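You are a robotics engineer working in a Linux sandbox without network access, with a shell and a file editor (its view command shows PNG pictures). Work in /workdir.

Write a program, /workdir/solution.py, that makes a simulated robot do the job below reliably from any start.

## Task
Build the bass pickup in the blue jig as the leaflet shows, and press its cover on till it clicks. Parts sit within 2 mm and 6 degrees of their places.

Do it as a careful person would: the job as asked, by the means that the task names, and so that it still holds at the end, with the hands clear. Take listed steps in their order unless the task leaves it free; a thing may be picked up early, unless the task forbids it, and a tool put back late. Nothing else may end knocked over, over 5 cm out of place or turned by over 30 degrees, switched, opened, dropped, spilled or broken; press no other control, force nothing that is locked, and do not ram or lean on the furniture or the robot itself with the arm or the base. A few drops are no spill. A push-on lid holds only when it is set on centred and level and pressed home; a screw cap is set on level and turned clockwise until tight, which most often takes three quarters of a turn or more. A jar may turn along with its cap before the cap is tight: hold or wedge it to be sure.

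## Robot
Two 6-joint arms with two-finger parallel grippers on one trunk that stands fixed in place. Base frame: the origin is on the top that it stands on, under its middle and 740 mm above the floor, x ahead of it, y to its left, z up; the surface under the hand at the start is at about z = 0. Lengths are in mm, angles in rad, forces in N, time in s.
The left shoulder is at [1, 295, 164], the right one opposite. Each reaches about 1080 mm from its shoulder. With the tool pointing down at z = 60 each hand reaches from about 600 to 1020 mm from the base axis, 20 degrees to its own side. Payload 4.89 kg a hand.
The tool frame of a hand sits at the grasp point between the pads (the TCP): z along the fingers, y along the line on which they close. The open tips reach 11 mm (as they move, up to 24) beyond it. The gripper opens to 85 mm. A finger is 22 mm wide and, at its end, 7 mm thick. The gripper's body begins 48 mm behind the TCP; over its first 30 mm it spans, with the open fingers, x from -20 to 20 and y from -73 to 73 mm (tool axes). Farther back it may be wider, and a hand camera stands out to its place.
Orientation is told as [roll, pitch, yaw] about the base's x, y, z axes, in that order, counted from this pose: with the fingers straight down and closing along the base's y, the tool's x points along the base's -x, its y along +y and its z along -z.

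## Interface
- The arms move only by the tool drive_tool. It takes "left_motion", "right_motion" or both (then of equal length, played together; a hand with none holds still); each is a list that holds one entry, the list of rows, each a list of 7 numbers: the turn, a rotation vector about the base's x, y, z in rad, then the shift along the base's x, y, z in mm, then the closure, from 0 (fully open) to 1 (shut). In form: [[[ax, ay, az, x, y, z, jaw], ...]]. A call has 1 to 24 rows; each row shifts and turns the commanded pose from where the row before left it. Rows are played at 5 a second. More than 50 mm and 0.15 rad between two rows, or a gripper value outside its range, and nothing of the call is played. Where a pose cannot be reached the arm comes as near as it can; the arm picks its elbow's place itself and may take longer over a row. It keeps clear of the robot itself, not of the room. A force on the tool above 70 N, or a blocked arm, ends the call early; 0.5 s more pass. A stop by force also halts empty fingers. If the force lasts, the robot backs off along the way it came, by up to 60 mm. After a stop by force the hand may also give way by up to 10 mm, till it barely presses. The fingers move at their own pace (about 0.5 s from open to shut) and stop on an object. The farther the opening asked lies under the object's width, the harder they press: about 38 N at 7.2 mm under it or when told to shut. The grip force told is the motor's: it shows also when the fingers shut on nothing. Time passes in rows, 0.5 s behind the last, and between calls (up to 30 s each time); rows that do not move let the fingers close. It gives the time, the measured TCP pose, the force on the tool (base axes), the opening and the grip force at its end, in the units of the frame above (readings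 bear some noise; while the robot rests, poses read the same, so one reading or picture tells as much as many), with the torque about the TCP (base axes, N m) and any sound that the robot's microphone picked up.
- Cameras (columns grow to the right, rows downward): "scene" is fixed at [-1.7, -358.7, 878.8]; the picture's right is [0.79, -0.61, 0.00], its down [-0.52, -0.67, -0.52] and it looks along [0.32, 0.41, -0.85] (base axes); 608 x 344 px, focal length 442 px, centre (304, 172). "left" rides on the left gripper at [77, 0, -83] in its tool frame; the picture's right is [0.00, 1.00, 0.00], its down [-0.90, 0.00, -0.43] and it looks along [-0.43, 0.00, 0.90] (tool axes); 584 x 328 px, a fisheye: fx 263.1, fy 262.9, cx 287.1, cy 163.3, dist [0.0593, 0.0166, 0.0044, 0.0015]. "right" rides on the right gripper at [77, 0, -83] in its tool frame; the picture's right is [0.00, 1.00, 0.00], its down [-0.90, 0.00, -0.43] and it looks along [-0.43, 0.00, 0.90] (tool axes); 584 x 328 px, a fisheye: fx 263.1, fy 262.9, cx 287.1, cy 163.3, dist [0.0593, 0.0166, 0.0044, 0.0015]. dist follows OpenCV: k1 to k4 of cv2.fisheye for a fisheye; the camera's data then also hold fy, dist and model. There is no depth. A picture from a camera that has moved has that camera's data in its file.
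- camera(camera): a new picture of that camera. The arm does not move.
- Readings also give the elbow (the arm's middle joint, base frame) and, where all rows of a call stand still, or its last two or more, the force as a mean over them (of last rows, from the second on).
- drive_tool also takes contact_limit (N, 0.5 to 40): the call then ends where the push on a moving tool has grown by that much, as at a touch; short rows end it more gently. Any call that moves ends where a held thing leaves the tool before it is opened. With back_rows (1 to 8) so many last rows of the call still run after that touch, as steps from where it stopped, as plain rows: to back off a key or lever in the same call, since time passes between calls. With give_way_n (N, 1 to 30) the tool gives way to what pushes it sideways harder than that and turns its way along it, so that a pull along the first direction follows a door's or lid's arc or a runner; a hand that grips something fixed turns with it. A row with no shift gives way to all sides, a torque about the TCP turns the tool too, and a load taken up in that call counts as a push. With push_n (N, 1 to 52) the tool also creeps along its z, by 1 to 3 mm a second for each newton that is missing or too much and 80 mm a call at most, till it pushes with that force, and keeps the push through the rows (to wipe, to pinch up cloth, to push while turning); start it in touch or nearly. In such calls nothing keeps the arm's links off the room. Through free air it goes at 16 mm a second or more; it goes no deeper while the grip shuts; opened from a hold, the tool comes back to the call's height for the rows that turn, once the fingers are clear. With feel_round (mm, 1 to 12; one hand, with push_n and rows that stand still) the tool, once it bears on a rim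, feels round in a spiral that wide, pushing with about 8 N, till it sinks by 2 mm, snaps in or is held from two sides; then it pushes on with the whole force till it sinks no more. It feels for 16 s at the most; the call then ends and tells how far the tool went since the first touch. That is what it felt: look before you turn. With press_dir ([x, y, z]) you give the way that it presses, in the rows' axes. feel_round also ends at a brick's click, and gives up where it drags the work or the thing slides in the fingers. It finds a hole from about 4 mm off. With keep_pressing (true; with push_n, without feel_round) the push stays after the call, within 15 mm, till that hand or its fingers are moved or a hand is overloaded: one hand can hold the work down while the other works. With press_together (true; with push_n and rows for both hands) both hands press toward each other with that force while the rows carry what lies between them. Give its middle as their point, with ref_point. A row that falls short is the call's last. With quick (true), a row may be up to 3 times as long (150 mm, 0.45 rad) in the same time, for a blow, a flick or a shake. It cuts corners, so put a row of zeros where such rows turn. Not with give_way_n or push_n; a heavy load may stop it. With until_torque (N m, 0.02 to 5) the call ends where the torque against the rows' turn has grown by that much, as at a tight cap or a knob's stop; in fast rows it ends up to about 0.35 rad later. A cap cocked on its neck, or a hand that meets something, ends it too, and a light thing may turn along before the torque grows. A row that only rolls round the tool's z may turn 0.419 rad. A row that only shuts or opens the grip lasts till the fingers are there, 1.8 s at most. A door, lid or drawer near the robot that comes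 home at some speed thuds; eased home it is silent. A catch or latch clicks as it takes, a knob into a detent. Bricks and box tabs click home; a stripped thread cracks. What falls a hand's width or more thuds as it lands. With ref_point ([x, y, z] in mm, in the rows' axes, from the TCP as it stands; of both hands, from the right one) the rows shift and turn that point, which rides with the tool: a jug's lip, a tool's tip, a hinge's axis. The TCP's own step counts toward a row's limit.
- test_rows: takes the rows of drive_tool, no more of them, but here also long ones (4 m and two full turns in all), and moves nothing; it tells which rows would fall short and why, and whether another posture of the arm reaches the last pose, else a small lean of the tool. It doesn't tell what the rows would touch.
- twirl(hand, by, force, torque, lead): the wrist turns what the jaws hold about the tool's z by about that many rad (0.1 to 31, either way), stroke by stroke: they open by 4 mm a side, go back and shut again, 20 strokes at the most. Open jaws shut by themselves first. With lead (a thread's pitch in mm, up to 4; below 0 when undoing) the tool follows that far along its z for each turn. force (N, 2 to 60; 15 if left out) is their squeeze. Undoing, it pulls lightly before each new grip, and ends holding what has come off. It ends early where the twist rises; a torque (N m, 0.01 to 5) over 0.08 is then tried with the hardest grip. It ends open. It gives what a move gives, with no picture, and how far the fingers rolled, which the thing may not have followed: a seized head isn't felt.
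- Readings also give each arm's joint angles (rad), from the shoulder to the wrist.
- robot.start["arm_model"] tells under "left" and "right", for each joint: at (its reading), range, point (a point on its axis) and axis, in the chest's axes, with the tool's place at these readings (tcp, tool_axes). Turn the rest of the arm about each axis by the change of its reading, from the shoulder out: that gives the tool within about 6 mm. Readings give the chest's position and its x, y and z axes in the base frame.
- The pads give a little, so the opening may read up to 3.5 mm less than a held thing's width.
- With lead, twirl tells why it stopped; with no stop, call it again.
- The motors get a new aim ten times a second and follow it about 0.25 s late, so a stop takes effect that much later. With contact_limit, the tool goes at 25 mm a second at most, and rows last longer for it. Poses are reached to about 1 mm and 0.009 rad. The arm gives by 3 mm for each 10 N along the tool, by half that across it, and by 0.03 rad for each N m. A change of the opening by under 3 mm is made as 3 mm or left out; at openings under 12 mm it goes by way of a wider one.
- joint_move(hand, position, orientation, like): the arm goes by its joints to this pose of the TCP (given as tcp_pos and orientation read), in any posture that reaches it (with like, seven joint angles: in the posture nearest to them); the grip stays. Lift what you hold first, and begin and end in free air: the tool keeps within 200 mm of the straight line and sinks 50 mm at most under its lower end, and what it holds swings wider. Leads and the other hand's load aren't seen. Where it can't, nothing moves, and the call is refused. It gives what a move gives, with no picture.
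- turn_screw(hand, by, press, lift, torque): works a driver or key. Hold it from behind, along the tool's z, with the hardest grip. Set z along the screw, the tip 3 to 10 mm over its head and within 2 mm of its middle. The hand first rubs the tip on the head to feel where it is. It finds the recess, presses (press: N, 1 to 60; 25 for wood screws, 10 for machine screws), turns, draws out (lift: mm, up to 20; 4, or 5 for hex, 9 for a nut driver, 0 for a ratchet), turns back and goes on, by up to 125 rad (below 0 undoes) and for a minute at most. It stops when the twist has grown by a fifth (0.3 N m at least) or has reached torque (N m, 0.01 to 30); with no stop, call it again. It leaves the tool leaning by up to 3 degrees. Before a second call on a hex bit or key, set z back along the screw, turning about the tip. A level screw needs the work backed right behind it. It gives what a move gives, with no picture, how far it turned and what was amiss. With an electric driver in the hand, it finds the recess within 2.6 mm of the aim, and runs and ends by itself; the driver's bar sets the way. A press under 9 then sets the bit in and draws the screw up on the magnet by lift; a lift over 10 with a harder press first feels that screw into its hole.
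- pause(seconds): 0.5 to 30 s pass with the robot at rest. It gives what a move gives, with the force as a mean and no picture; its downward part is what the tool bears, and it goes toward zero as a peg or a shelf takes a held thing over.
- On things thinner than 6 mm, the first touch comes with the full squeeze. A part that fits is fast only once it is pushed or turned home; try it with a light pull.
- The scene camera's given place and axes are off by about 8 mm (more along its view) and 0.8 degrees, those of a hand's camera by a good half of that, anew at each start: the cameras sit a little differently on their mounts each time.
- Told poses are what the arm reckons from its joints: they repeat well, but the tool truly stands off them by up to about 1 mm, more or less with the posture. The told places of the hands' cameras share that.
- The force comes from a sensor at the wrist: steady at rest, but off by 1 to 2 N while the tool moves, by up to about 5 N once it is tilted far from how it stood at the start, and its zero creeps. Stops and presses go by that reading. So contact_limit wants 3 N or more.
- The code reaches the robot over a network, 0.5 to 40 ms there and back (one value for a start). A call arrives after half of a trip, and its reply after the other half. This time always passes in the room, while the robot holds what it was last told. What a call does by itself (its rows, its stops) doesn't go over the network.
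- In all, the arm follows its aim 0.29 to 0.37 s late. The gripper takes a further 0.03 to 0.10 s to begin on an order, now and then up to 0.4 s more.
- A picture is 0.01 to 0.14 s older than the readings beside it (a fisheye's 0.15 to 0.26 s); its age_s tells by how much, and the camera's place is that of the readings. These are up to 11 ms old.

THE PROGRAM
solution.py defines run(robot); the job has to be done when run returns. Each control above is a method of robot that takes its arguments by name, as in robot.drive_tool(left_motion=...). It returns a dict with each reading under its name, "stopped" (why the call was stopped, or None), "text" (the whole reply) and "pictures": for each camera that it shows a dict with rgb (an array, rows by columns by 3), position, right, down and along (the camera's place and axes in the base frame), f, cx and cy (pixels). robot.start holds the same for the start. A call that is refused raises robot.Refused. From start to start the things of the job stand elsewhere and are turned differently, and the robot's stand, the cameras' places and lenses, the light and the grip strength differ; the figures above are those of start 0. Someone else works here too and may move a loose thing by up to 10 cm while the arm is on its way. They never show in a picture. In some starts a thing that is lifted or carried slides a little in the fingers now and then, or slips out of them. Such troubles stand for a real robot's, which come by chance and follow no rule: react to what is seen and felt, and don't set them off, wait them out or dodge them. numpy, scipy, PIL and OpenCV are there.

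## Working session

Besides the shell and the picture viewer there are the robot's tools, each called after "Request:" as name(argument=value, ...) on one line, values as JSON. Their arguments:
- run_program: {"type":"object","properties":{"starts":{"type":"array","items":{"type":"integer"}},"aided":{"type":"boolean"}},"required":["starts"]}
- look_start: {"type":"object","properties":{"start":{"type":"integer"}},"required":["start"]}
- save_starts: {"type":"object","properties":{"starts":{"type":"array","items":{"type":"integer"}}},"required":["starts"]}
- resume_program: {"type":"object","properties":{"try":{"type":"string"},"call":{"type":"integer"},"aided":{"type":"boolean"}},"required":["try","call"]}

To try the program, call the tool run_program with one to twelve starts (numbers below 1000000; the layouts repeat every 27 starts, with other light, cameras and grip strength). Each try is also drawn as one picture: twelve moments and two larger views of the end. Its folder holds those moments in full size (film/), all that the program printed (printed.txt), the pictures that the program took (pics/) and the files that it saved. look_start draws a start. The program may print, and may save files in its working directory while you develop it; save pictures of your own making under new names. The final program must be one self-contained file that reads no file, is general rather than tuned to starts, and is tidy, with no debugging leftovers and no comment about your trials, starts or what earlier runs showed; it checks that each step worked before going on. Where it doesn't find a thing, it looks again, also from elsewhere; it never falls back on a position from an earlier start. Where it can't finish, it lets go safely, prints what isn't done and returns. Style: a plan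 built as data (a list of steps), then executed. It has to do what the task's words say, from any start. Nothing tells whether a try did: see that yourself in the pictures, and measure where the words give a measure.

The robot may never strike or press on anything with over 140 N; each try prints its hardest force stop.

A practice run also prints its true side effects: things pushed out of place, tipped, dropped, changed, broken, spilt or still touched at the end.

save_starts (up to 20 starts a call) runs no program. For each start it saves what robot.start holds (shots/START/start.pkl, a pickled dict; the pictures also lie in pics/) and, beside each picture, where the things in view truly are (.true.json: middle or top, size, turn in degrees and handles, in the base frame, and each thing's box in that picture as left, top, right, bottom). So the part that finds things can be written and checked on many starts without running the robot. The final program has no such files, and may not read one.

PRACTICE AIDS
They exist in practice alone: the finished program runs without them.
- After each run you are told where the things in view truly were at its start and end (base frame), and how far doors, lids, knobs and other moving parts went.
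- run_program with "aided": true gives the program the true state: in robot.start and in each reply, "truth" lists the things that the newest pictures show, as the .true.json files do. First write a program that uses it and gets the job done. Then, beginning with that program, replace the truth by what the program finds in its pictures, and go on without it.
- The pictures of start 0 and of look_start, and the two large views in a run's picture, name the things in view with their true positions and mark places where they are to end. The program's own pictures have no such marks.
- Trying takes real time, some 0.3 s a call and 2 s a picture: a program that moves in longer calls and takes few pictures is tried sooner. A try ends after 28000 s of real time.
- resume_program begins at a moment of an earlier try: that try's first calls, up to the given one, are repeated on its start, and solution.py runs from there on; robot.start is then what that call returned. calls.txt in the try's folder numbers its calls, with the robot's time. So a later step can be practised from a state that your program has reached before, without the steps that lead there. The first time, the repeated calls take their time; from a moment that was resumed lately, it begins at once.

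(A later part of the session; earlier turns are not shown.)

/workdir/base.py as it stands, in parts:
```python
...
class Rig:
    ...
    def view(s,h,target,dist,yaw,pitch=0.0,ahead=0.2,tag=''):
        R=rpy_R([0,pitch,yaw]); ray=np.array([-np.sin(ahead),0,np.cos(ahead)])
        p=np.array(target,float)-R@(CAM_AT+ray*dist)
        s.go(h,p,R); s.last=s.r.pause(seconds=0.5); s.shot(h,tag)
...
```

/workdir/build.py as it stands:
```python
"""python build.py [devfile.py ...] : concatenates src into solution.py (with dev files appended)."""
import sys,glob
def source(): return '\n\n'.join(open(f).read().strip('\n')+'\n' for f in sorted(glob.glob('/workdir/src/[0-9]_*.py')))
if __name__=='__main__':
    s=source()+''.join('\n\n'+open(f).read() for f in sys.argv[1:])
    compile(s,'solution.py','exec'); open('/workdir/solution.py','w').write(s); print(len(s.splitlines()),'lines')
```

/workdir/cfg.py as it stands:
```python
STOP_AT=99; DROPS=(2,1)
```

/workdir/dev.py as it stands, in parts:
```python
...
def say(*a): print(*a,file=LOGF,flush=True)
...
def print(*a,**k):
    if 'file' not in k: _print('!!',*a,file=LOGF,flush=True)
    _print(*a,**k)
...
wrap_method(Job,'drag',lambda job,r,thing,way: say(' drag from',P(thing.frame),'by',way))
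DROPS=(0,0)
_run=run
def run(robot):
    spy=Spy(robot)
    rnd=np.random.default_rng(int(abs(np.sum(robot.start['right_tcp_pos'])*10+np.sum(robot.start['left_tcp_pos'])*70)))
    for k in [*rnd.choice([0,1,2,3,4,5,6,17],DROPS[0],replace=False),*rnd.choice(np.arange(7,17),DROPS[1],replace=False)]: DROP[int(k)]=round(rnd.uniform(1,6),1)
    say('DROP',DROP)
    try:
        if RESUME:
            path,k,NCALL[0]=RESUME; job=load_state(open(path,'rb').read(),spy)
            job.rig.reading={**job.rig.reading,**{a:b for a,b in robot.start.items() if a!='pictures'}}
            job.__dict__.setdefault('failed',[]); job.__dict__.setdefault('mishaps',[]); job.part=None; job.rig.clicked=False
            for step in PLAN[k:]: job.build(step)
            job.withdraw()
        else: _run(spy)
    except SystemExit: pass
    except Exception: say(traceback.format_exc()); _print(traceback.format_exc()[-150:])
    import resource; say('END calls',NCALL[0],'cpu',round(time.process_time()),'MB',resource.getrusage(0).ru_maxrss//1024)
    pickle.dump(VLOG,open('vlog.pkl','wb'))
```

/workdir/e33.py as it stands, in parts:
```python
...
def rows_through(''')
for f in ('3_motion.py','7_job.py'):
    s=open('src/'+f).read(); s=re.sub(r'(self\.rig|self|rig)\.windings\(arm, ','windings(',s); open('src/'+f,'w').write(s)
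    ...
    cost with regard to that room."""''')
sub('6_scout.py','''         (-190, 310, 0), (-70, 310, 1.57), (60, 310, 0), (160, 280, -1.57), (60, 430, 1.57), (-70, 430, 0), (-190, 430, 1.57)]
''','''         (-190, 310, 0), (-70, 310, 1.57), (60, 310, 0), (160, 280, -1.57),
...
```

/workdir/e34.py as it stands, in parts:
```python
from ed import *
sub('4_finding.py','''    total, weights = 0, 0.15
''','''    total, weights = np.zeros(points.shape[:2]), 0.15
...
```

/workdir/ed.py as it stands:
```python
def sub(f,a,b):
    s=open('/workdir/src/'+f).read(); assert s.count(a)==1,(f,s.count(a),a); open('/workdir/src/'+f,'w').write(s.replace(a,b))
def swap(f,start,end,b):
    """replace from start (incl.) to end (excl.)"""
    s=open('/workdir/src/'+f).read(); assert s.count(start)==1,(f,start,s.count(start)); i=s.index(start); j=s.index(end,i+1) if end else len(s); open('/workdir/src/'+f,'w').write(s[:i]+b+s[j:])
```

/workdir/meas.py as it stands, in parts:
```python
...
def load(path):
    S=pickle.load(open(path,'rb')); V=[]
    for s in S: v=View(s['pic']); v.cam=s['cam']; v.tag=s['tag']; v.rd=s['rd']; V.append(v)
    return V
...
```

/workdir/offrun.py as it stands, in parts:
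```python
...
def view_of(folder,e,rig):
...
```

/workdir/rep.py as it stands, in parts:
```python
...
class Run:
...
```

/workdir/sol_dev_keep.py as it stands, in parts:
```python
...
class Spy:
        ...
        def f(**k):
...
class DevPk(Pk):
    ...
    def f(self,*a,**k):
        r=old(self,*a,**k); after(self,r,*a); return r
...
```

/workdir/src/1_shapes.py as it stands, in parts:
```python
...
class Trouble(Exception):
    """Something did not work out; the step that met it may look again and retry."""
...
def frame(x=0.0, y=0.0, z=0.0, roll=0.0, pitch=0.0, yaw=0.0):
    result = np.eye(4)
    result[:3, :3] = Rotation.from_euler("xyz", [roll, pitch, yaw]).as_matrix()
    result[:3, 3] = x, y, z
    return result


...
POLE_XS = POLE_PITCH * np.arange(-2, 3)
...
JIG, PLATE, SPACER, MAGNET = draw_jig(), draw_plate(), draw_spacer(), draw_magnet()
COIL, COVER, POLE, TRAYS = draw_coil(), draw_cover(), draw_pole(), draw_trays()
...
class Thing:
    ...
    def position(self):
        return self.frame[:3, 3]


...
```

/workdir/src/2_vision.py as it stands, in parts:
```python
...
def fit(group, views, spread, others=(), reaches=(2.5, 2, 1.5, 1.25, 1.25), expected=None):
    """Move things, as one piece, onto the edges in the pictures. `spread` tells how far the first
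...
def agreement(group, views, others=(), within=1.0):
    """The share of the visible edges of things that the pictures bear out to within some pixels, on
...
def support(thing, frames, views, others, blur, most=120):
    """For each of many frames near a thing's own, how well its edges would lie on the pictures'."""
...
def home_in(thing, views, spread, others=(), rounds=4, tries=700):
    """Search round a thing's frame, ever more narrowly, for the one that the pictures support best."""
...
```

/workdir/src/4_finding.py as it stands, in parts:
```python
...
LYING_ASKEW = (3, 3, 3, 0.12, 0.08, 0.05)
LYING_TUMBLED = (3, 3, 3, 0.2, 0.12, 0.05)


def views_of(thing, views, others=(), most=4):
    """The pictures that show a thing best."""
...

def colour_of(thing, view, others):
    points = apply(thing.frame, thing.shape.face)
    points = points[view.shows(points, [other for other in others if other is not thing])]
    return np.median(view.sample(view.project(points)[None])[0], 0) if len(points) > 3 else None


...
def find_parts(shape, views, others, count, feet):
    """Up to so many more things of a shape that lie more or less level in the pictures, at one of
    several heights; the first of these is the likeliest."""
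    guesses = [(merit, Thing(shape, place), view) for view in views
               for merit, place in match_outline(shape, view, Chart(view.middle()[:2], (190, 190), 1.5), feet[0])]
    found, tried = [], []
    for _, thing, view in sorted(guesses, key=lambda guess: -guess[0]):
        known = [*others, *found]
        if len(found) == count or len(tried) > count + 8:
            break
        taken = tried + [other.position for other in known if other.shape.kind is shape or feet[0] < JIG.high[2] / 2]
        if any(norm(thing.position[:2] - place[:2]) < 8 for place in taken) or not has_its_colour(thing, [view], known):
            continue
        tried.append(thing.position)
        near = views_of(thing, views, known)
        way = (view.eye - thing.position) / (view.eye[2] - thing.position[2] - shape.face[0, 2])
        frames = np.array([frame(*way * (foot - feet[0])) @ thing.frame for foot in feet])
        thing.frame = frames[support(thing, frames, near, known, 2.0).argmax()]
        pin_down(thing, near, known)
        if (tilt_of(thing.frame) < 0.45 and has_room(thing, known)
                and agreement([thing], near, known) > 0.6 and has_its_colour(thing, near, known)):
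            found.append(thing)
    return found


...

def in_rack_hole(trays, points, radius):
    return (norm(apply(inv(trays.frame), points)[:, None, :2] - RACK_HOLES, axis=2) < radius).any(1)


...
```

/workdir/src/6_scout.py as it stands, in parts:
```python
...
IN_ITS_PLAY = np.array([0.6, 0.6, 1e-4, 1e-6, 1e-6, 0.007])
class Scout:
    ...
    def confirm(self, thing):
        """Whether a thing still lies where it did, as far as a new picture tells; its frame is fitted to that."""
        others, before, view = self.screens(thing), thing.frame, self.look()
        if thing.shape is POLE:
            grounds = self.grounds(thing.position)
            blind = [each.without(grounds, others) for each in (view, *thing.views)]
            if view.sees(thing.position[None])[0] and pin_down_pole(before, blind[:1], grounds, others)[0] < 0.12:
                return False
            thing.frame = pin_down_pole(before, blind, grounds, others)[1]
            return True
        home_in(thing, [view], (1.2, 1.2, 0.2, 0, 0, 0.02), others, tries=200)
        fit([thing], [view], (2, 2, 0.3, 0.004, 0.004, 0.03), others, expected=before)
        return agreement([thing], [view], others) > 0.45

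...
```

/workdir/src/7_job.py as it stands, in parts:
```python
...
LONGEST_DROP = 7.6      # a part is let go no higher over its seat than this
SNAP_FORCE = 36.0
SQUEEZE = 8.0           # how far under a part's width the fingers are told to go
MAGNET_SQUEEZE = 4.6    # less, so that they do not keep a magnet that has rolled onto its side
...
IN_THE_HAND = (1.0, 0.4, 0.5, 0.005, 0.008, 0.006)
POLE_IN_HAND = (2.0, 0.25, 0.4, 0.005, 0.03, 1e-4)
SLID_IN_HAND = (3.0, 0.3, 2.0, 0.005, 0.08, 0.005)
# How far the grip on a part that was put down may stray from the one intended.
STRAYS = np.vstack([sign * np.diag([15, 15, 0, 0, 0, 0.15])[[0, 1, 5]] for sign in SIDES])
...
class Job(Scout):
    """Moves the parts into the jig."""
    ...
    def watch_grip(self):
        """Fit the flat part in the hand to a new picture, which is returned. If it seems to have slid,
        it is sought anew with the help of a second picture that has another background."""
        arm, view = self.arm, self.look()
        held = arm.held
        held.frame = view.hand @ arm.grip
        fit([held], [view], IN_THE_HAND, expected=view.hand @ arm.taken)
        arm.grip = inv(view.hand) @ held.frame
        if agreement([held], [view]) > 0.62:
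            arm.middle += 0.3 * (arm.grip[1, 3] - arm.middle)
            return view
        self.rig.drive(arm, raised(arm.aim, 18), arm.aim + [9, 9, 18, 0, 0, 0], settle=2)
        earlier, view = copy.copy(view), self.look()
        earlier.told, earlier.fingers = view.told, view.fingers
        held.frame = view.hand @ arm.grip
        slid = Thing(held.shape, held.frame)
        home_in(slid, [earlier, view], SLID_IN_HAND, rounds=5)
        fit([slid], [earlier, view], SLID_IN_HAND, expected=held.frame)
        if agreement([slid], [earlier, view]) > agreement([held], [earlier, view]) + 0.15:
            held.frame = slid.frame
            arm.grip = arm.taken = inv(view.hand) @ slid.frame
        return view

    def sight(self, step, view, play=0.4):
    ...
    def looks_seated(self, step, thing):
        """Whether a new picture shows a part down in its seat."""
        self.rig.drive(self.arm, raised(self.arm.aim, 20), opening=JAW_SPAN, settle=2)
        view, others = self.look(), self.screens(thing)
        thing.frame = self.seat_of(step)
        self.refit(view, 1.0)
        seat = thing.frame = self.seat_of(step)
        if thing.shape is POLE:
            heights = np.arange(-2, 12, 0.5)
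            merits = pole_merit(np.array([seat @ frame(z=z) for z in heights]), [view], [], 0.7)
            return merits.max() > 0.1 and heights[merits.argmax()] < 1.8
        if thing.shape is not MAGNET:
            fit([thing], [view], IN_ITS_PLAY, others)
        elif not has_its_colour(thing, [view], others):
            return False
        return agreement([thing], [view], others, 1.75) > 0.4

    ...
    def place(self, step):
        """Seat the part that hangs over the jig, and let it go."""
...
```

```bash
cd /workdir && export OMP_NUM_THREADS=1 OPENBLAS_NUM_THREADS=1 && cp -r src src_old11 && nproc && cat > e35.py <<'E'
from ed import *
sub('4_finding.py','''LYING_TUMBLED = (3, 3, 3, 0.2, 0.12, 0.05)
''','''LYING_TUMBLED = (3, 3, 3, 0.2, 0.12, 0.05)
SLID_IN_HAND = (3.0, 0.3, 2.0, 0.005, 0.08, 0.005)
CLEAR_MATCH = 0.62      # an agreement that leaves no doubt
''')
sub('4_finding.py','''def in_rack_hole(''','''def find_slid(thing, hand, views):
    """The merit and the likeliest frame of a flat part that has slid between the pads of a hand: a
    little any way or, if the pictures clearly show it so, far along itself."""
    grip, found = inv(hand) @ thing.frame, []
    frames = np.array([hand @ frame(pitch=pitch) @ frame(x=x) @ grip
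                       for x in range(-60, 61) for pitch in np.linspace(-0.1, 0.1, 9)])
    for start, least in ((thing.frame, 0), (frames[support(thing, frames, views, [], 1.2).argmax()], CLEAR_MATCH)):
        slid = Thing(thing.shape, start)
        home_in(slid, views, SLID_IN_HAND, rounds=5)
        fit([slid], views, SLID_IN_HAND, expected=start)
        merit = agreement([slid], views)
        found.append((merit * (merit > least), slid.frame))
    return max(found, key=lambda item: item[0])


def in_rack_hole(''')
sub('7_job.py','''SLID_IN_HAND = (3.0, 0.3, 2.0, 0.005, 0.08, 0.005)
''','')
sub('7_job.py','''[view]) > 0.62:''','''[view]) > CLEAR_MATCH:''')
sub('7_job.py','''        slid = Thing(held.shape, held.frame)
        home_in(slid, [earlier, view], SLID_IN_HAND, rounds=5)
        fit([slid], [earlier, view], SLID_IN_HAND, expected=held.frame)
        if agreement([slid], [earlier, view]) > agreement([held], [earlier, view]) + 0.15:
            held.frame = slid.frame
            arm.grip = arm.taken = inv(view.hand) @ slid.frame
        return view
''','''        merit, place = find_slid(held, view.hand, [earlier, view])
        if merit > agreement([held], [earlier, view]) + 0.15:
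            slide_way, held.frame = norm(place[:3, 3] - held.position), place
            arm.grip = arm.taken = inv(view.hand) @ place
            if slide_way > LONGEST_SLIDE:
                raise Trouble(f"the {held.shape.name} is {slide_way:.0f} mm out of place in the fingers")
        return view
''')
sub('7_job.py','''SNAP_FORCE = 36.0
''','''LONGEST_SLIDE = 12.0    # a part that has slid farther in the fingers is put down and taken anew
SNAP_FORCE = 36.0
''')
E
python e35.py && cat > t91.py <<'E'
# in-hand pictures: false alarms and made-up slides
from rep import *
import multiprocessing as mp
def job(d):
    R=Run(d); out=[]
    S=[e for e in R.L if e['tag']=='sight' and any(h and n!='pole piece' for n,f,h,b in e['things'])]
    rnd=np.random.default_rng(int(d[-3:]))
    for e0,e1 in zip(S,S[1:]):
        if e1['call']-e0['call']>7: continue
        v0,T0=view_of(R.d,e0,R.rig); v1,T1=view_of(R.d,e1,R.rig)
        h=[t for t in T1 if t.held][0]; g=inv(v1.hand)@h.frame
        g0=inv(v0.hand)@[t for t in T0 if t.held][0].frame
        if norm(g0[:3,3]-g[:3,3])>1: continue
        v0=copy.copy(v0); v0.told,v0.fingers=v1.told,v1.fingers
        a=agreement([h],[v0,v1])
        for dx in (0,rnd.choice([-18,18]),rnd.uniform(6,45)*rnd.choice([-1,1])):
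            if dx and abs(g[0,3])>35: continue
            b=Thing(h.shape,v1.hand@frame(x=dx)@g); ex=b.frame
            fit([b],[v1],IN_THE_HAND,expected=ex); a1=agreement([b],[v1]); res='quiet'; err=norm(b.position-h.position); m=0
            if a1<=CLEAR_MATCH:
                m,pl=find_slid(b,v1.hand,[v0,v1])
                res='kept'
                if m>agreement([b],[v0,v1])+.15: res='moved'; err=norm(pl[:3,3]-h.position)
            out.append((h.shape.name,d[5:],e1['call'],round(g[0,3]),round(a,2),round(float(dx)),round(a1,2),res,round(m,2),round(err,1)))
    return out
if __name__=='__main__':
    ds=sorted(os.path.dirname(f) for f in glob.glob('runs/0*/vlog.pkl') if f[5:8]>='028')
    with mp.Pool(os.cpu_count()) as p: res=sum(p.map(job,ds),[])
    pickle.dump(res,open('t91.pkl','wb'))
    import collections
    C=collections.Counter((r[0],'none' if r[5]==0 else 'slide',r[7],r[9]<2) for r in res)
    for k in sorted(C): print(k,C[k])
    for r in res:
        if r[9]>=2: print(r)
E
time python t91.py
```

```text
1
('baseplate', 'none', 'kept', np.True_) 15
('baseplate', 'none', 'quiet', np.True_) 27
('baseplate', 'slide', 'moved', np.True_) 45
('baseplate', 'slide', 'quiet', np.False_) 3
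('coil', 'none', 'kept', np.True_) 1
('coil', 'none', 'quiet', np.True_) 74
('coil', 'slide', 'moved', np.True_) 114
('coil', 'slide', 'quiet', np.False_) 36
('cover', 'none', 'quiet', np.True_) 29
('cover', 'slide', 'moved', np.True_) 56
('cover', 'slide', 'quiet', np.False_) 2
('magnet', 'none', 'kept', np.True_) 1
('magnet', 'none', 'quiet', np.True_) 72
('magnet', 'slide', 'kept', np.False_) 2
('magnet', 'slide', 'moved', np.False_) 35
('magnet', 'slide', 'moved', np.True_) 109
('spacer', 'none', 'quiet', np.True_) 85
('spacer', 'slide', 'moved', np.True_) 169
('spacer', 'slide', 'quiet', np.False_) 1
('cover', '028_start111', 676, 0, np.float64(0.68), -18, np.float64(0.67), 'quiet', 0, np.float64(18.2))
('magnet', '028_start132', 225, 0, np.float64(0.73), 18, np.float64(0.0), 'moved', np.float64(0.72), np.float64(2.1))
('magnet', '028_start132', 225, 0, np.float64(0.73), 43, np.float64(0.0), 'moved', np.float64(0.39), np.float64(31.8))
('magnet', '028_start132', 256, 0, np.float64(0.71), 18, np.float64(0.36), 'moved', np.float64(0.57), np.float64(4.3))
('magnet', '028_start140', 212, 0, np.float64(0.9), -15, np.float64(0.14), 'moved', np.float64(0.92), np.float64(3.0))
('coil', '028_start140', 270, 0, np.float64(0.91), -18, np.float64(0.63), 'quiet', 0, np.float64(18.0))
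('coil', '028_start140', 321, 1, np.float64(0.94), -18, np.float64(0.68), 'quiet', 0, np.float64(18.0))
('baseplate', '028_start141', 89, 0, np.float64(0.97), -18, np.float64(0.73), 'quiet', 0, np.float64(18.8))
('spacer', '028_start141', 140, 0, np.float64(0.9), -13, np.float64(0.7), 'quiet', 0, np.float64(12.6))
('coil', '028_start141', 288, 0, np.float64(0.88), -18, np.float64(0.65), 'quiet', 0, np.float64(18.1))
('coil', '028_start141', 316, 0, np.float64(0.91), 18, np.float64(0.69), 'quiet', 0, np.float64(17.9))
('baseplate', '028_start142', 102, 0, np.float64(0.83), -18, np.float64(0.71), 'quiet', 0, np.float64(18.9))
('coil', '028_start142', 288, 0, np.float64(0.87), -18, np.float64(0.65), 'quiet', 0, np.float64(18.0))
('coil', '028_start142', 316, 7, np.float64(0.84), 18, np.float64(0.72), 'quiet', 0, np.float64(18.1))
('coil', '028_start142', 316, 7, np.float64(0.84), 37, np.float64(0.64), 'quiet', 0, np.float64(36.9))
('cover', '028_start142', 738, 0, np.float64(0.79), -18, np.float64(0.7), 'quiet', 0, np.float64(17.8))
('magnet', '028_start144', 239, 1, np.float64(0.78), 38, np.float64(0.4), 'kept', np.float64(0.36), np.float64(38.1))
('magnet', '028_start153', 323, 0, np.float64(0.61), 18, np.float64(0.0), 'moved', np.float64(0.45), np.float64(3.0))
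('magnet', '028_start153', 323, 0, np.float64(0.61), -29, np.float64(0.16), 'moved', np.float64(0.62), np.float64(15.5))
('magnet', '028_start154', 302, 0, np.float64(0.77), -18, np.float64(0.0), 'moved', np.float64(0.57), np.float64(14.4))
('magnet', '028_start154', 302, 0, np.float64(0.77), -44, np.float64(0.0), 'moved', np.float64(0.5), np.float64(37.6))
('magnet', '028_start155', 257, -1, np.float64(0.61), 18, np.float64(0.0), 'moved', np.float64(0.43), np.float64(12.8))
('magnet', '028_start155', 257, -1, np.float64(0.61), -19, np.float64(0.0), 'moved', np.float64(0.59), np.float64(20.0))
('coil', '028_start155', 317, 0, np.float64(0.89), 18, np.float64(0.64), 'quiet', 0, np.float64(18.0))
('magnet', '028_start156', 335, 0, np.float64(0.62), 18, np.float64(0.0), 'moved', np.float64(0.59), np.float64(4.7))
('magnet', '028_start158', 299, 0, np.float64(0.75), -18, np.float64(0.44), 'moved', np.float64(0.65), np.float64(2.0))
('magnet', '029_start167', 168, 1, np.float64(0.8), 18, np.float64(0.06), 'moved', np.float64(0.84), np.float64(2.1))
('magnet', '029_start167', 226, 1, np.float64(0.84), 18, np.float64(0.09), 'moved', np.float64(0.89), np.float64(2.4))
('magnet', '029_start167', 226, 1, np.float64(0.84), 18, np.float64(0.09), 'moved', np.float64(0.89), np.float64(2.4))
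('coil', '029_start167', 303, 1, np.float64(0.93), 18, np.float64(0.64), 'quiet', 0, np.float64(18.0))
('coil', '029_start170', 648, 0, np.float64(0.88), -18, np.float64(0.64), 'quiet', 0, np.float64(18.2))
('coil', '029_start170', 796, 1, np.float64(0.94), -18, np.float64(0.72), 'quiet', 0, np.float64(18.0))
('coil', '029_start170', 913, 0, np.float64(0.89), -18, np.float64(0.66), 'quiet', 0, np.float64(18.0))
('coil', '029_start170', 1079, 1, np.float64(0.9), 18, np.float64(0.65), 'quiet', 0, np.float64(17.9))
('coil', '029_start170', 1329, 0, np.float64(0.96), -18, np.float64(0.7), 'quiet', 0, np.float64(17.9))
('coil', '029_start170', 1416, -20, np.float64(0.85), -18, np.float64(0.67), 'quiet', 0, np.float64(17.9))
('magnet', '029_start176', 208, 0, np.float64(0.66), -18, np.float64(0.03), 'moved', np.float64(0.74), np.float64(2.4))
('magnet', '029_start176', 208, 0, np.float64(0.66), 13, np.float64(0.0), 'moved', np.float64(0.72), np.float64(2.3))
('magnet', '029_start180', 242, 0, np.float64(0.68), -18, np.float64(0.5), 'moved', np.float64(0.67), np.float64(3.0))
('magnet', '029_start180', 242, 0, np.float64(0.68), -44, np.float64(0.25), 'moved', np.float64(0.65), np.float64(3.0))
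('coil', '029_start180', 290, 0, np.float64(0.92), -18, np.float64(0.7), 'quiet', 0, np.float64(18.0))
('coil', '029_start181', 438, 0, np.float64(0.91), -18, np.float64(0.69), 'quiet', 0, np.float64(18.0))
('coil', '029_start181', 467, 1, np.float64(0.9), -18, np.float64(0.7), 'quiet', 0, np.float64(18.1))
('coil', '029_start183', 240, 0, np.float64(0.94), -18, np.float64(0.66), 'quiet', 0, np.float64(18.2))
('coil', '029_start183', 268, 0, np.float64(0.91), -18, np.float64(0.65), 'quiet', 0, np.float64(17.9))
('coil', '029_start184', 331, 1, np.float64(0.96), -18, np.float64(0.63), 'quiet', 0, np.float64(18.2))
('coil', '029_start186', 313, 0, np.float64(0.92), -18, np.float64(0.63), 'quiet', 0, np.float64(18.1))
('magnet', '029_start187', 253, 0, np.float64(0.69), 18, np.float64(0.55), 'moved', np.float64(0.63), np.float64(3.1))
('magnet', '029_start187', 253, 0, np.float64(0.69), -8, np.float64(0.07), 'moved', np.float64(0.74), np.float64(2.1))
('coil', '029_start187', 280, 0, np.float64(0.91), -18, np.float64(0.66), 'quiet', 0, np.float64(18.2))
('magnet', '031_start197', 274, 0, np.float64(0.72), -11, np.float64(0.14), 'moved', np.float64(0.77), np.float64(3.3))
('coil', '031_start197', 301, 0, np.float64(0.81), -18, np.float64(0.65), 'quiet', 0, np.float64(18.0))
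('magnet', '031_start203', 188, 0, np.float64(0.81), 23, np.float64(0.32), 'moved', np.float64(0.81), np.float64(2.0))
('coil', '031_start203', 269, 0, np.float64(0.91), 18, np.float64(0.64), 'quiet', 0, np.float64(18.2))
('coil', '031_start203', 358, 0, np.float64(0.96), -18, np.float64(0.66), 'quiet', 0, np.float64(18.1))
('magnet', '031_start205', 200, 1, np.float64(0.66), -10, np.float64(0.07), 'moved', np.float64(0.73), np.float64(2.1))
('magnet', '031_start209', 266, -2, np.float64(0.85), 43, np.float64(0.14), 'moved', np.float64(0.66), np.float64(17.7))
('coil', '031_start209', 348, 0, np.float64(0.89), 18, np.float64(0.64), 'quiet', 0, np.float64(17.9))
('magnet', '031_start213', 273, 1, np.float64(0.72), 18, np.float64(0.0), 'moved', np.float64(0.73), np.float64(2.1))
('magnet', '031_start213', 273, 1, np.float64(0.72), -8, np.float64(0.01), 'moved', np.float64(0.73), np.float64(2.1))
('magnet', '031_start213', 304, 0, np.float64(0.73), 18, np.float64(0.36), 'moved', np.float64(0.71), np.float64(2.1))
('baseplate', '031_start214', 85, 0, np.float64(0.94), -22, np.float64(0.69), 'quiet', 0, np.float64(21.7))
('coil', '032_start193', 290, 0, np.float64(0.96), 18, np.float64(0.62), 'quiet', 0, np.float64(18.0))
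('magnet', '032_start201', 230, 0, np.float64(0.79), 18, np.float64(0.0), 'moved', np.float64(0.83), np.float64(3.8))
('coil', '032_start201', 257, 0, np.float64(0.82), 18, np.float64(0.63), 'quiet', 0, np.float64(18.2))
('coil', '032_start205', 299, 7, np.float64(0.94), -18, np.float64(0.64), 'quiet', 0, np.float64(18.0))
('magnet', '032_start217', 251, 1, np.float64(0.76), 34, np.float64(0.29), 'kept', np.float64(0.38), np.float64(33.6))
('coil', '032_start217', 278, 7, np.float64(0.91), 18, np.float64(0.73), 'quiet', 0, np.float64(17.8))
('coil', '032_start217', 327, 2, np.float64(0.87), -18, np.float64(0.66), 'quiet', 0, np.float64(18.2))
('coil', '032_start221', 311, 0, np.float64(0.94), 18, np.float64(0.63), 'quiet', 0, np.float64(17.9))
('magnet', '032_start224', 270, 1, np.float64(0.61), -42, np.float64(0.09), 'moved', np.float64(0.34), np.float64(38.0))
('coil', '032_start224', 376, 0, np.float64(0.94), -18, np.float64(0.64), 'quiet', 0, np.float64(18.1))
('magnet', '032_start236', 252, 0, np.float64(0.78), -18, np.float64(0.01), 'moved', np.float64(0.76), np.float64(2.0))
('magnet', '032_start236', 252, 0, np.float64(0.78), -29, np.float64(0.13), 'moved', np.float64(0.76), np.float64(2.0))
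('coil', '032_start236', 338, 0, np.float64(0.91), -18, np.float64(0.62), 'quiet', 0, np.float64(18.1))
('magnet', '032_start238', 173, 1, np.float64(0.78), -18, np.float64(0.0), 'moved', np.float64(0.79), np.float64(2.5))
('magnet', '032_start238', 173, 1, np.float64(0.78), 20, np.float64(0.0), 'moved', np.float64(0.8), np.float64(2.6))
('coil', '032_start238', 302, 0, np.float64(0.98), -18, np.float64(0.66), 'quiet', 0, np.float64(18.0))
('magnet', '032_start241', 298, 0, np.float64(0.74), -18, np.float64(0.24), 'moved', np.float64(0.59), np.float64(15.5))
real	2m0.673s
user	3m44.732s
sys	0m5.579s
```

```bash
cd /workdir && export OMP_NUM_THREADS=1 OPENBLAS_NUM_THREADS=1 && cat > t92.py <<'E'
from rep import *
import multiprocessing as mp
def margin(t,v,o,blur):
    fr=np.array([t.frame@frame(x=x) for x in POLE_XS]); m=support(t,fr,[v],o,blur)
    return m[2]/max(np.delete(m,2).max(),1e-3)
def job(d):
    R=Run(d); out=[]; prev=None
    for e in R.L:
        held=[n for n,f,h,b in e['things'] if h]
        if e['tag']=='sight' and not(held and held[0] in('coil','cover')): continue
        v,T=view_of(R.d,e,R.rig)
        if e['tag']=='sight': t=[t for t in T if t.held][0]; o=[]
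        else:
            t=min([t for t in T if t.shape is not JIG and not t.built],key=lambda t:norm(t.position[:2]-v.hand[:2,3]),default=None)
            if t is None or t.shape not in (COIL,COVER) or norm(t.position[:2]-v.hand[:2,3])>25: continue
            o=[x for x in T if x is not t]
        a=agreement([t],[v],o)
        if a<.45: continue
        for dx in (0,-18,18,-36,36):
            b=Thing(t.shape,t.frame@frame(x=dx))
            if dx: fit([b],[v],IN_THE_HAND if e['tag']=='sight' else IN_ITS_PLAY if e['tag']=='seat' else (2,2,.3,.004,.004,.03),o)
            out.append((t.shape.name,e['tag'],abs(dx),margin(b,v,o,0.7),margin(b,v,o,1.2),agreement([b],[v],o,1.75 if e['tag']=='seat' else 1),d[5:],e['call']))
    return out
if __name__=='__main__':
    ds=sorted(os.path.dirname(f) for f in glob.glob('runs/0*/vlog.pkl') if f[5:8]>='028')
    with mp.Pool(2) as p: res=sum(p.map(job,ds),[])
    pickle.dump(res,open('t92.pkl','wb'))
    for k in sorted({r[:3] for r in res}):
        A=np.array([r[3:6] for r in res if r[:3]==k]); q=[0,2,50] if k[2]==0 else [50,98,100]
        print(k,len(A),'m.7',np.percentile(A[:,0],q),'m1.2',np.percentile(A[:,1],q),'ag',np.percentile(A[:,2],q))
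E
time python t92.py
```

```text
('coil', 'confirm', 0) 106 m.7 [1.46 1.5  1.64] m1.2 [1.43 1.47 1.59] ag [0.68 0.77 0.97]
('coil', 'confirm', 18) 212 m.7 [0.6  0.65 0.67] m1.2 [0.61 0.67 0.7 ] ag [0.59 0.66 0.68]
('coil', 'confirm', 36) 212 m.7 [0.46 0.53 0.56] m1.2 [0.47 0.54 0.59] ag [0.48 0.58 0.61]
('coil', 'seat', 0) 69 m.7 [1.26 1.27 1.48] m1.2 [1.24 1.28 1.49] ag [0.68 0.72 0.84]
('coil', 'seat', 18) 138 m.7 [0.62 0.78 0.79] m1.2 [0.62 0.78 0.8 ] ag [0.62 0.77 0.8 ]
('coil', 'seat', 36) 138 m.7 [0.48 0.62 0.64] m1.2 [0.48 0.62 0.65] ag [0.53 0.65 0.65]
('coil', 'sight', 0) 157 m.7 [1.29 1.38 1.62] m1.2 [1.26 1.35 1.57] ag [0.6  0.74 0.9 ]
('coil', 'sight', 18) 314 m.7 [0.6  0.73 0.76] m1.2 [0.61 0.73 0.77] ag [0.6  0.7  0.76]
('coil', 'sight', 36) 314 m.7 [0.52 0.68 0.72] m1.2 [0.52 0.67 0.71] ag [0.55 0.67 0.69]
('cover', 'confirm', 0) 38 m.7 [1.43 1.45 1.51] m1.2 [1.43 1.45 1.51] ag [0.82 0.84 0.92]
('cover', 'confirm', 18) 76 m.7 [0.65 0.72 0.73] m1.2 [0.66 0.71 0.73] ag [0.44 0.53 0.55]
('cover', 'confirm', 36) 76 m.7 [0.55 0.64 0.65] m1.2 [0.55 0.64 0.65] ag [0.41 0.51 0.52]
('cover', 'seat', 0) 31 m.7 [1.6  1.6  1.79] m1.2 [1.59 1.6  1.78] ag [0.67 0.68 0.87]
('cover', 'seat', 18) 62 m.7 [0.55 0.65 0.66] m1.2 [0.55 0.64 0.67] ag [0.27 0.49 0.57]
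('cover', 'seat', 36) 62 m.7 [0.4  0.5  0.52] m1.2 [0.42 0.5  0.51] ag [0.26 0.46 0.48]
('cover', 'sight', 0) 62 m.7 [1.2  1.23 1.35] m1.2 [1.21 1.24 1.36] ag [0.64 0.65 0.83]
('cover', 'sight', 18) 124 m.7 [0.72 0.81 0.85] m1.2 [0.71 0.8  0.84] ag [0.45 0.69 0.72]
('cover', 'sight', 36) 124 m.7 [0.61 0.72 0.74] m1.2 [0.61 0.7  0.71] ag [0.43 0.59 0.6 ]
real	0m38.477s
user	1m13.843s
sys	0m1.493s
```

```bash
cd /workdir && export OMP_NUM_THREADS=1 OPENBLAS_NUM_THREADS=1 && cat > e36.py <<'E'
from ed import *
sub('4_finding.py','''def colour_of(''','''def match(thing, views, others=(), within=1.0):
    """A flat part's agreement with pictures. One with rows of holes agrees fairly well even some
    holes away from its true place, so it gets none if it fits better there."""
    shifts = POLE_XS if thing.shape in (COIL, COVER) else [0]
    merits = support(thing, np.array([thing.frame @ frame(x=x) for x in shifts]), views, others, 1.0)
    return 0.0 if shifts[merits.argmax()] else agreement([thing], views, others, within)


def colour_of(''')
sub('4_finding.py','''and agreement([thing], near, known) > 0.6 and''','''and match(thing, near, known) > 0.6 and''')
sub('4_finding.py','''merit = agreement([slid], views)''','''merit = match(slid, views)''')
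sub('6_scout.py','''return agreement([thing], [view], others) > 0.45''','''return match(thing, [view], others) > 0.45''')
sub('7_job.py','''if agreement([held], [view]) > CLEAR_MATCH:''','''if match(held, [view]) > CLEAR_MATCH:''')
sub('7_job.py','''if merit > agreement([held], [earlier, view]) + 0.15:''','''if merit > match(held, [earlier, view]) + 0.15:''')
sub('7_job.py','''return agreement([thing], [view], others, 1.75) > 0.4''','''return match(thing, [view], others, 1.75) > 0.4''')
E
python e36.py && sed -i 's/a1=agreement(\[b\],\[v1\])/a1=match(b,[v1])/; s/if m>agreement(\[b\],\[v0,v1\])/if m>match(b,[v0,v1])/; s/if r\[9\]>=2: print(r)/if r[9]>=5: print(r)/' t91.py && python t91.py | sed 's/np.float64//g'; sed -n 150,200p dev.py
```

```text
('baseplate', 'none', 'kept', np.True_) 15
('baseplate', 'none', 'quiet', np.True_) 27
('baseplate', 'slide', 'moved', np.True_) 45
('baseplate', 'slide', 'quiet', np.False_) 3
('coil', 'none', 'kept', np.True_) 1
('coil', 'none', 'quiet', np.True_) 74
('coil', 'slide', 'moved', np.True_) 150
('cover', 'none', 'quiet', np.True_) 29
('cover', 'slide', 'moved', np.True_) 58
('magnet', 'none', 'kept', np.True_) 1
('magnet', 'none', 'quiet', np.True_) 72
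('magnet', 'slide', 'kept', np.False_) 2
('magnet', 'slide', 'moved', np.False_) 35
('magnet', 'slide', 'moved', np.True_) 109
('spacer', 'none', 'quiet', np.True_) 85
('spacer', 'slide', 'moved', np.True_) 169
('spacer', 'slide', 'quiet', np.False_) 1
('magnet', '028_start132', 225, 0, (0.73), 43, (0.0), 'moved', (0.39), (31.8))
('baseplate', '028_start141', 89, 0, (0.97), -18, (0.73), 'quiet', 0, (18.8))
('spacer', '028_start141', 140, 0, (0.9), -13, (0.7), 'quiet', 0, (12.6))
('baseplate', '028_start142', 102, 0, (0.83), -18, (0.71), 'quiet', 0, (18.9))
('magnet', '028_start144', 239, 1, (0.78), 38, (0.4), 'kept', (0.36), (38.1))
('magnet', '028_start153', 323, 0, (0.61), -29, (0.16), 'moved', (0.62), (15.5))
('magnet', '028_start154', 302, 0, (0.77), -18, (0.0), 'moved', (0.57), (14.4))
('magnet', '028_start154', 302, 0, (0.77), -44, (0.0), 'moved', (0.5), (37.6))
('magnet', '028_start155', 257, -1, (0.61), 18, (0.0), 'moved', (0.43), (12.8))
('magnet', '028_start155', 257, -1, (0.61), -19, (0.0), 'moved', (0.59), (20.0))
('magnet', '031_start209', 266, -2, (0.85), 43, (0.14), 'moved', (0.66), (17.7))
('baseplate', '031_start214', 85, 0, (0.94), -22, (0.69), 'quiet', 0, (21.7))
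('magnet', '032_start217', 251, 1, (0.76), 34, (0.29), 'kept', (0.38), (33.6))
('magnet', '032_start224', 270, 1, (0.61), -42, (0.09), 'moved', (0.34), (38.0))
('magnet', '032_start241', 298, 0, (0.74), -18, (0.24), 'moved', (0.59), (15.5))
    try:
        if RESUME:
            path,k,NCALL[0]=RESUME; job=load_state(open(path,'rb').read(),spy)
            job.rig.reading={**job.rig.reading,**{a:b for a,b in robot.start.items() if a!='pictures'}}
            job.__dict__.setdefault('failed',[]); job.__dict__.setdefault('mishaps',[]); job.part=None; job.rig.clicked=False
            for step in PLAN[k:]: job.build(step)
            job.withdraw()
        else: _run(spy)
    except SystemExit: pass
    except Exception: say(traceback.format_exc()); _print(traceback.format_exc()[-150:])
    import resource; say('END calls',NCALL[0],'cpu',round(time.process_time()),'MB',resource.getrusage(0).ru_maxrss//1024)
    pickle.dump(VLOG,open('vlog.pkl','wb'))
```

```bash
cd /workdir && export OMP_NUM_THREADS=1 OPENBLAS_NUM_THREADS=1 && python - <<'E'
import json
s=open('dev.py').read()
s=s.replace("DROPS=(0,0)\n_run=run","""DROPS=(0,0); SHIFTS=(0,0,0); SHIFT={}; PLAIN=[]
_confirm=Job.confirm
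def confirm(job,thing):
    r=_confirm(job,thing)
    if r and STEP[0] in SHIFT:
        dx=SHIFT.pop(STEP[0]); say(' INJECT shift',dx)
        thing.frame=frame(*(frame(*job.arm.aim)[:3,0]*[dx,dx,0]))@thing.frame
    return r
Job.confirm=confirm
_run=run""")
s=s.replace("    say('DROP',DROP)\n","""    for k in rnd.choice([0,1,2,3,4,5,6,17,5,6],SHIFTS[0],replace=False): SHIFT[int(k)]=float(rnd.choice([-1,1])*rnd.choice([9,14,18,18,25,30,36]))
    for k in rnd.choice(np.arange(7,17),SHIFTS[1],replace=False): SHIFT[int(k)]=float(rnd.choice([-1,1])*rnd.choice([5,7]))
    for k in rnd.choice([5,6],SHIFTS[2],replace=False): ASIDE[int(k)]=(float(rnd.choice([-36,-18,18,36])),0)
    if any(norm(np.array(robot.start['pictures']['right']['position'])-p)<0.3 for p in PLAIN): SHIFT.clear(); ASIDE.clear(); DROP.clear()
    say('DROP',DROP,'SHIFT',SHIFT,'ASIDE',ASIDE)
""")
open('dev.py','w').write(s)
p=json.load(open('runs/033_start216/pics/000_right.json'))['position']
open('cfg.py','w').write(f'STOP_AT=99; DROPS=(0,0); SHIFTS=(3,1,1); PLAIN=[{p}]\n')
E
cat cfg.py; python build.py dev.py cfg.py && python t51.py 017_start101 2>&1 | tail -5
```

```text
STOP_AT=99; DROPS=(0,0); SHIFTS=(3,1,1); PLAIN=[[453.9, -298.6, 338.8]]
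2449 lines
    set down
    right [ 190.1  -124.9     9.5     0.      0.     45.08] hand [ 0.    0.   28.9   0.    0.   -0.08] 9.5 20.5 0.9 True
near pole piece 5 312 1.5
    right [ 467.84 -119.67    7.97   -0.01    0.39   89.88] hand [ -0.    -0.    30.55   0.     0.   180.  ] 56.6 63.1 2.4 True
cover 330 0.3
```

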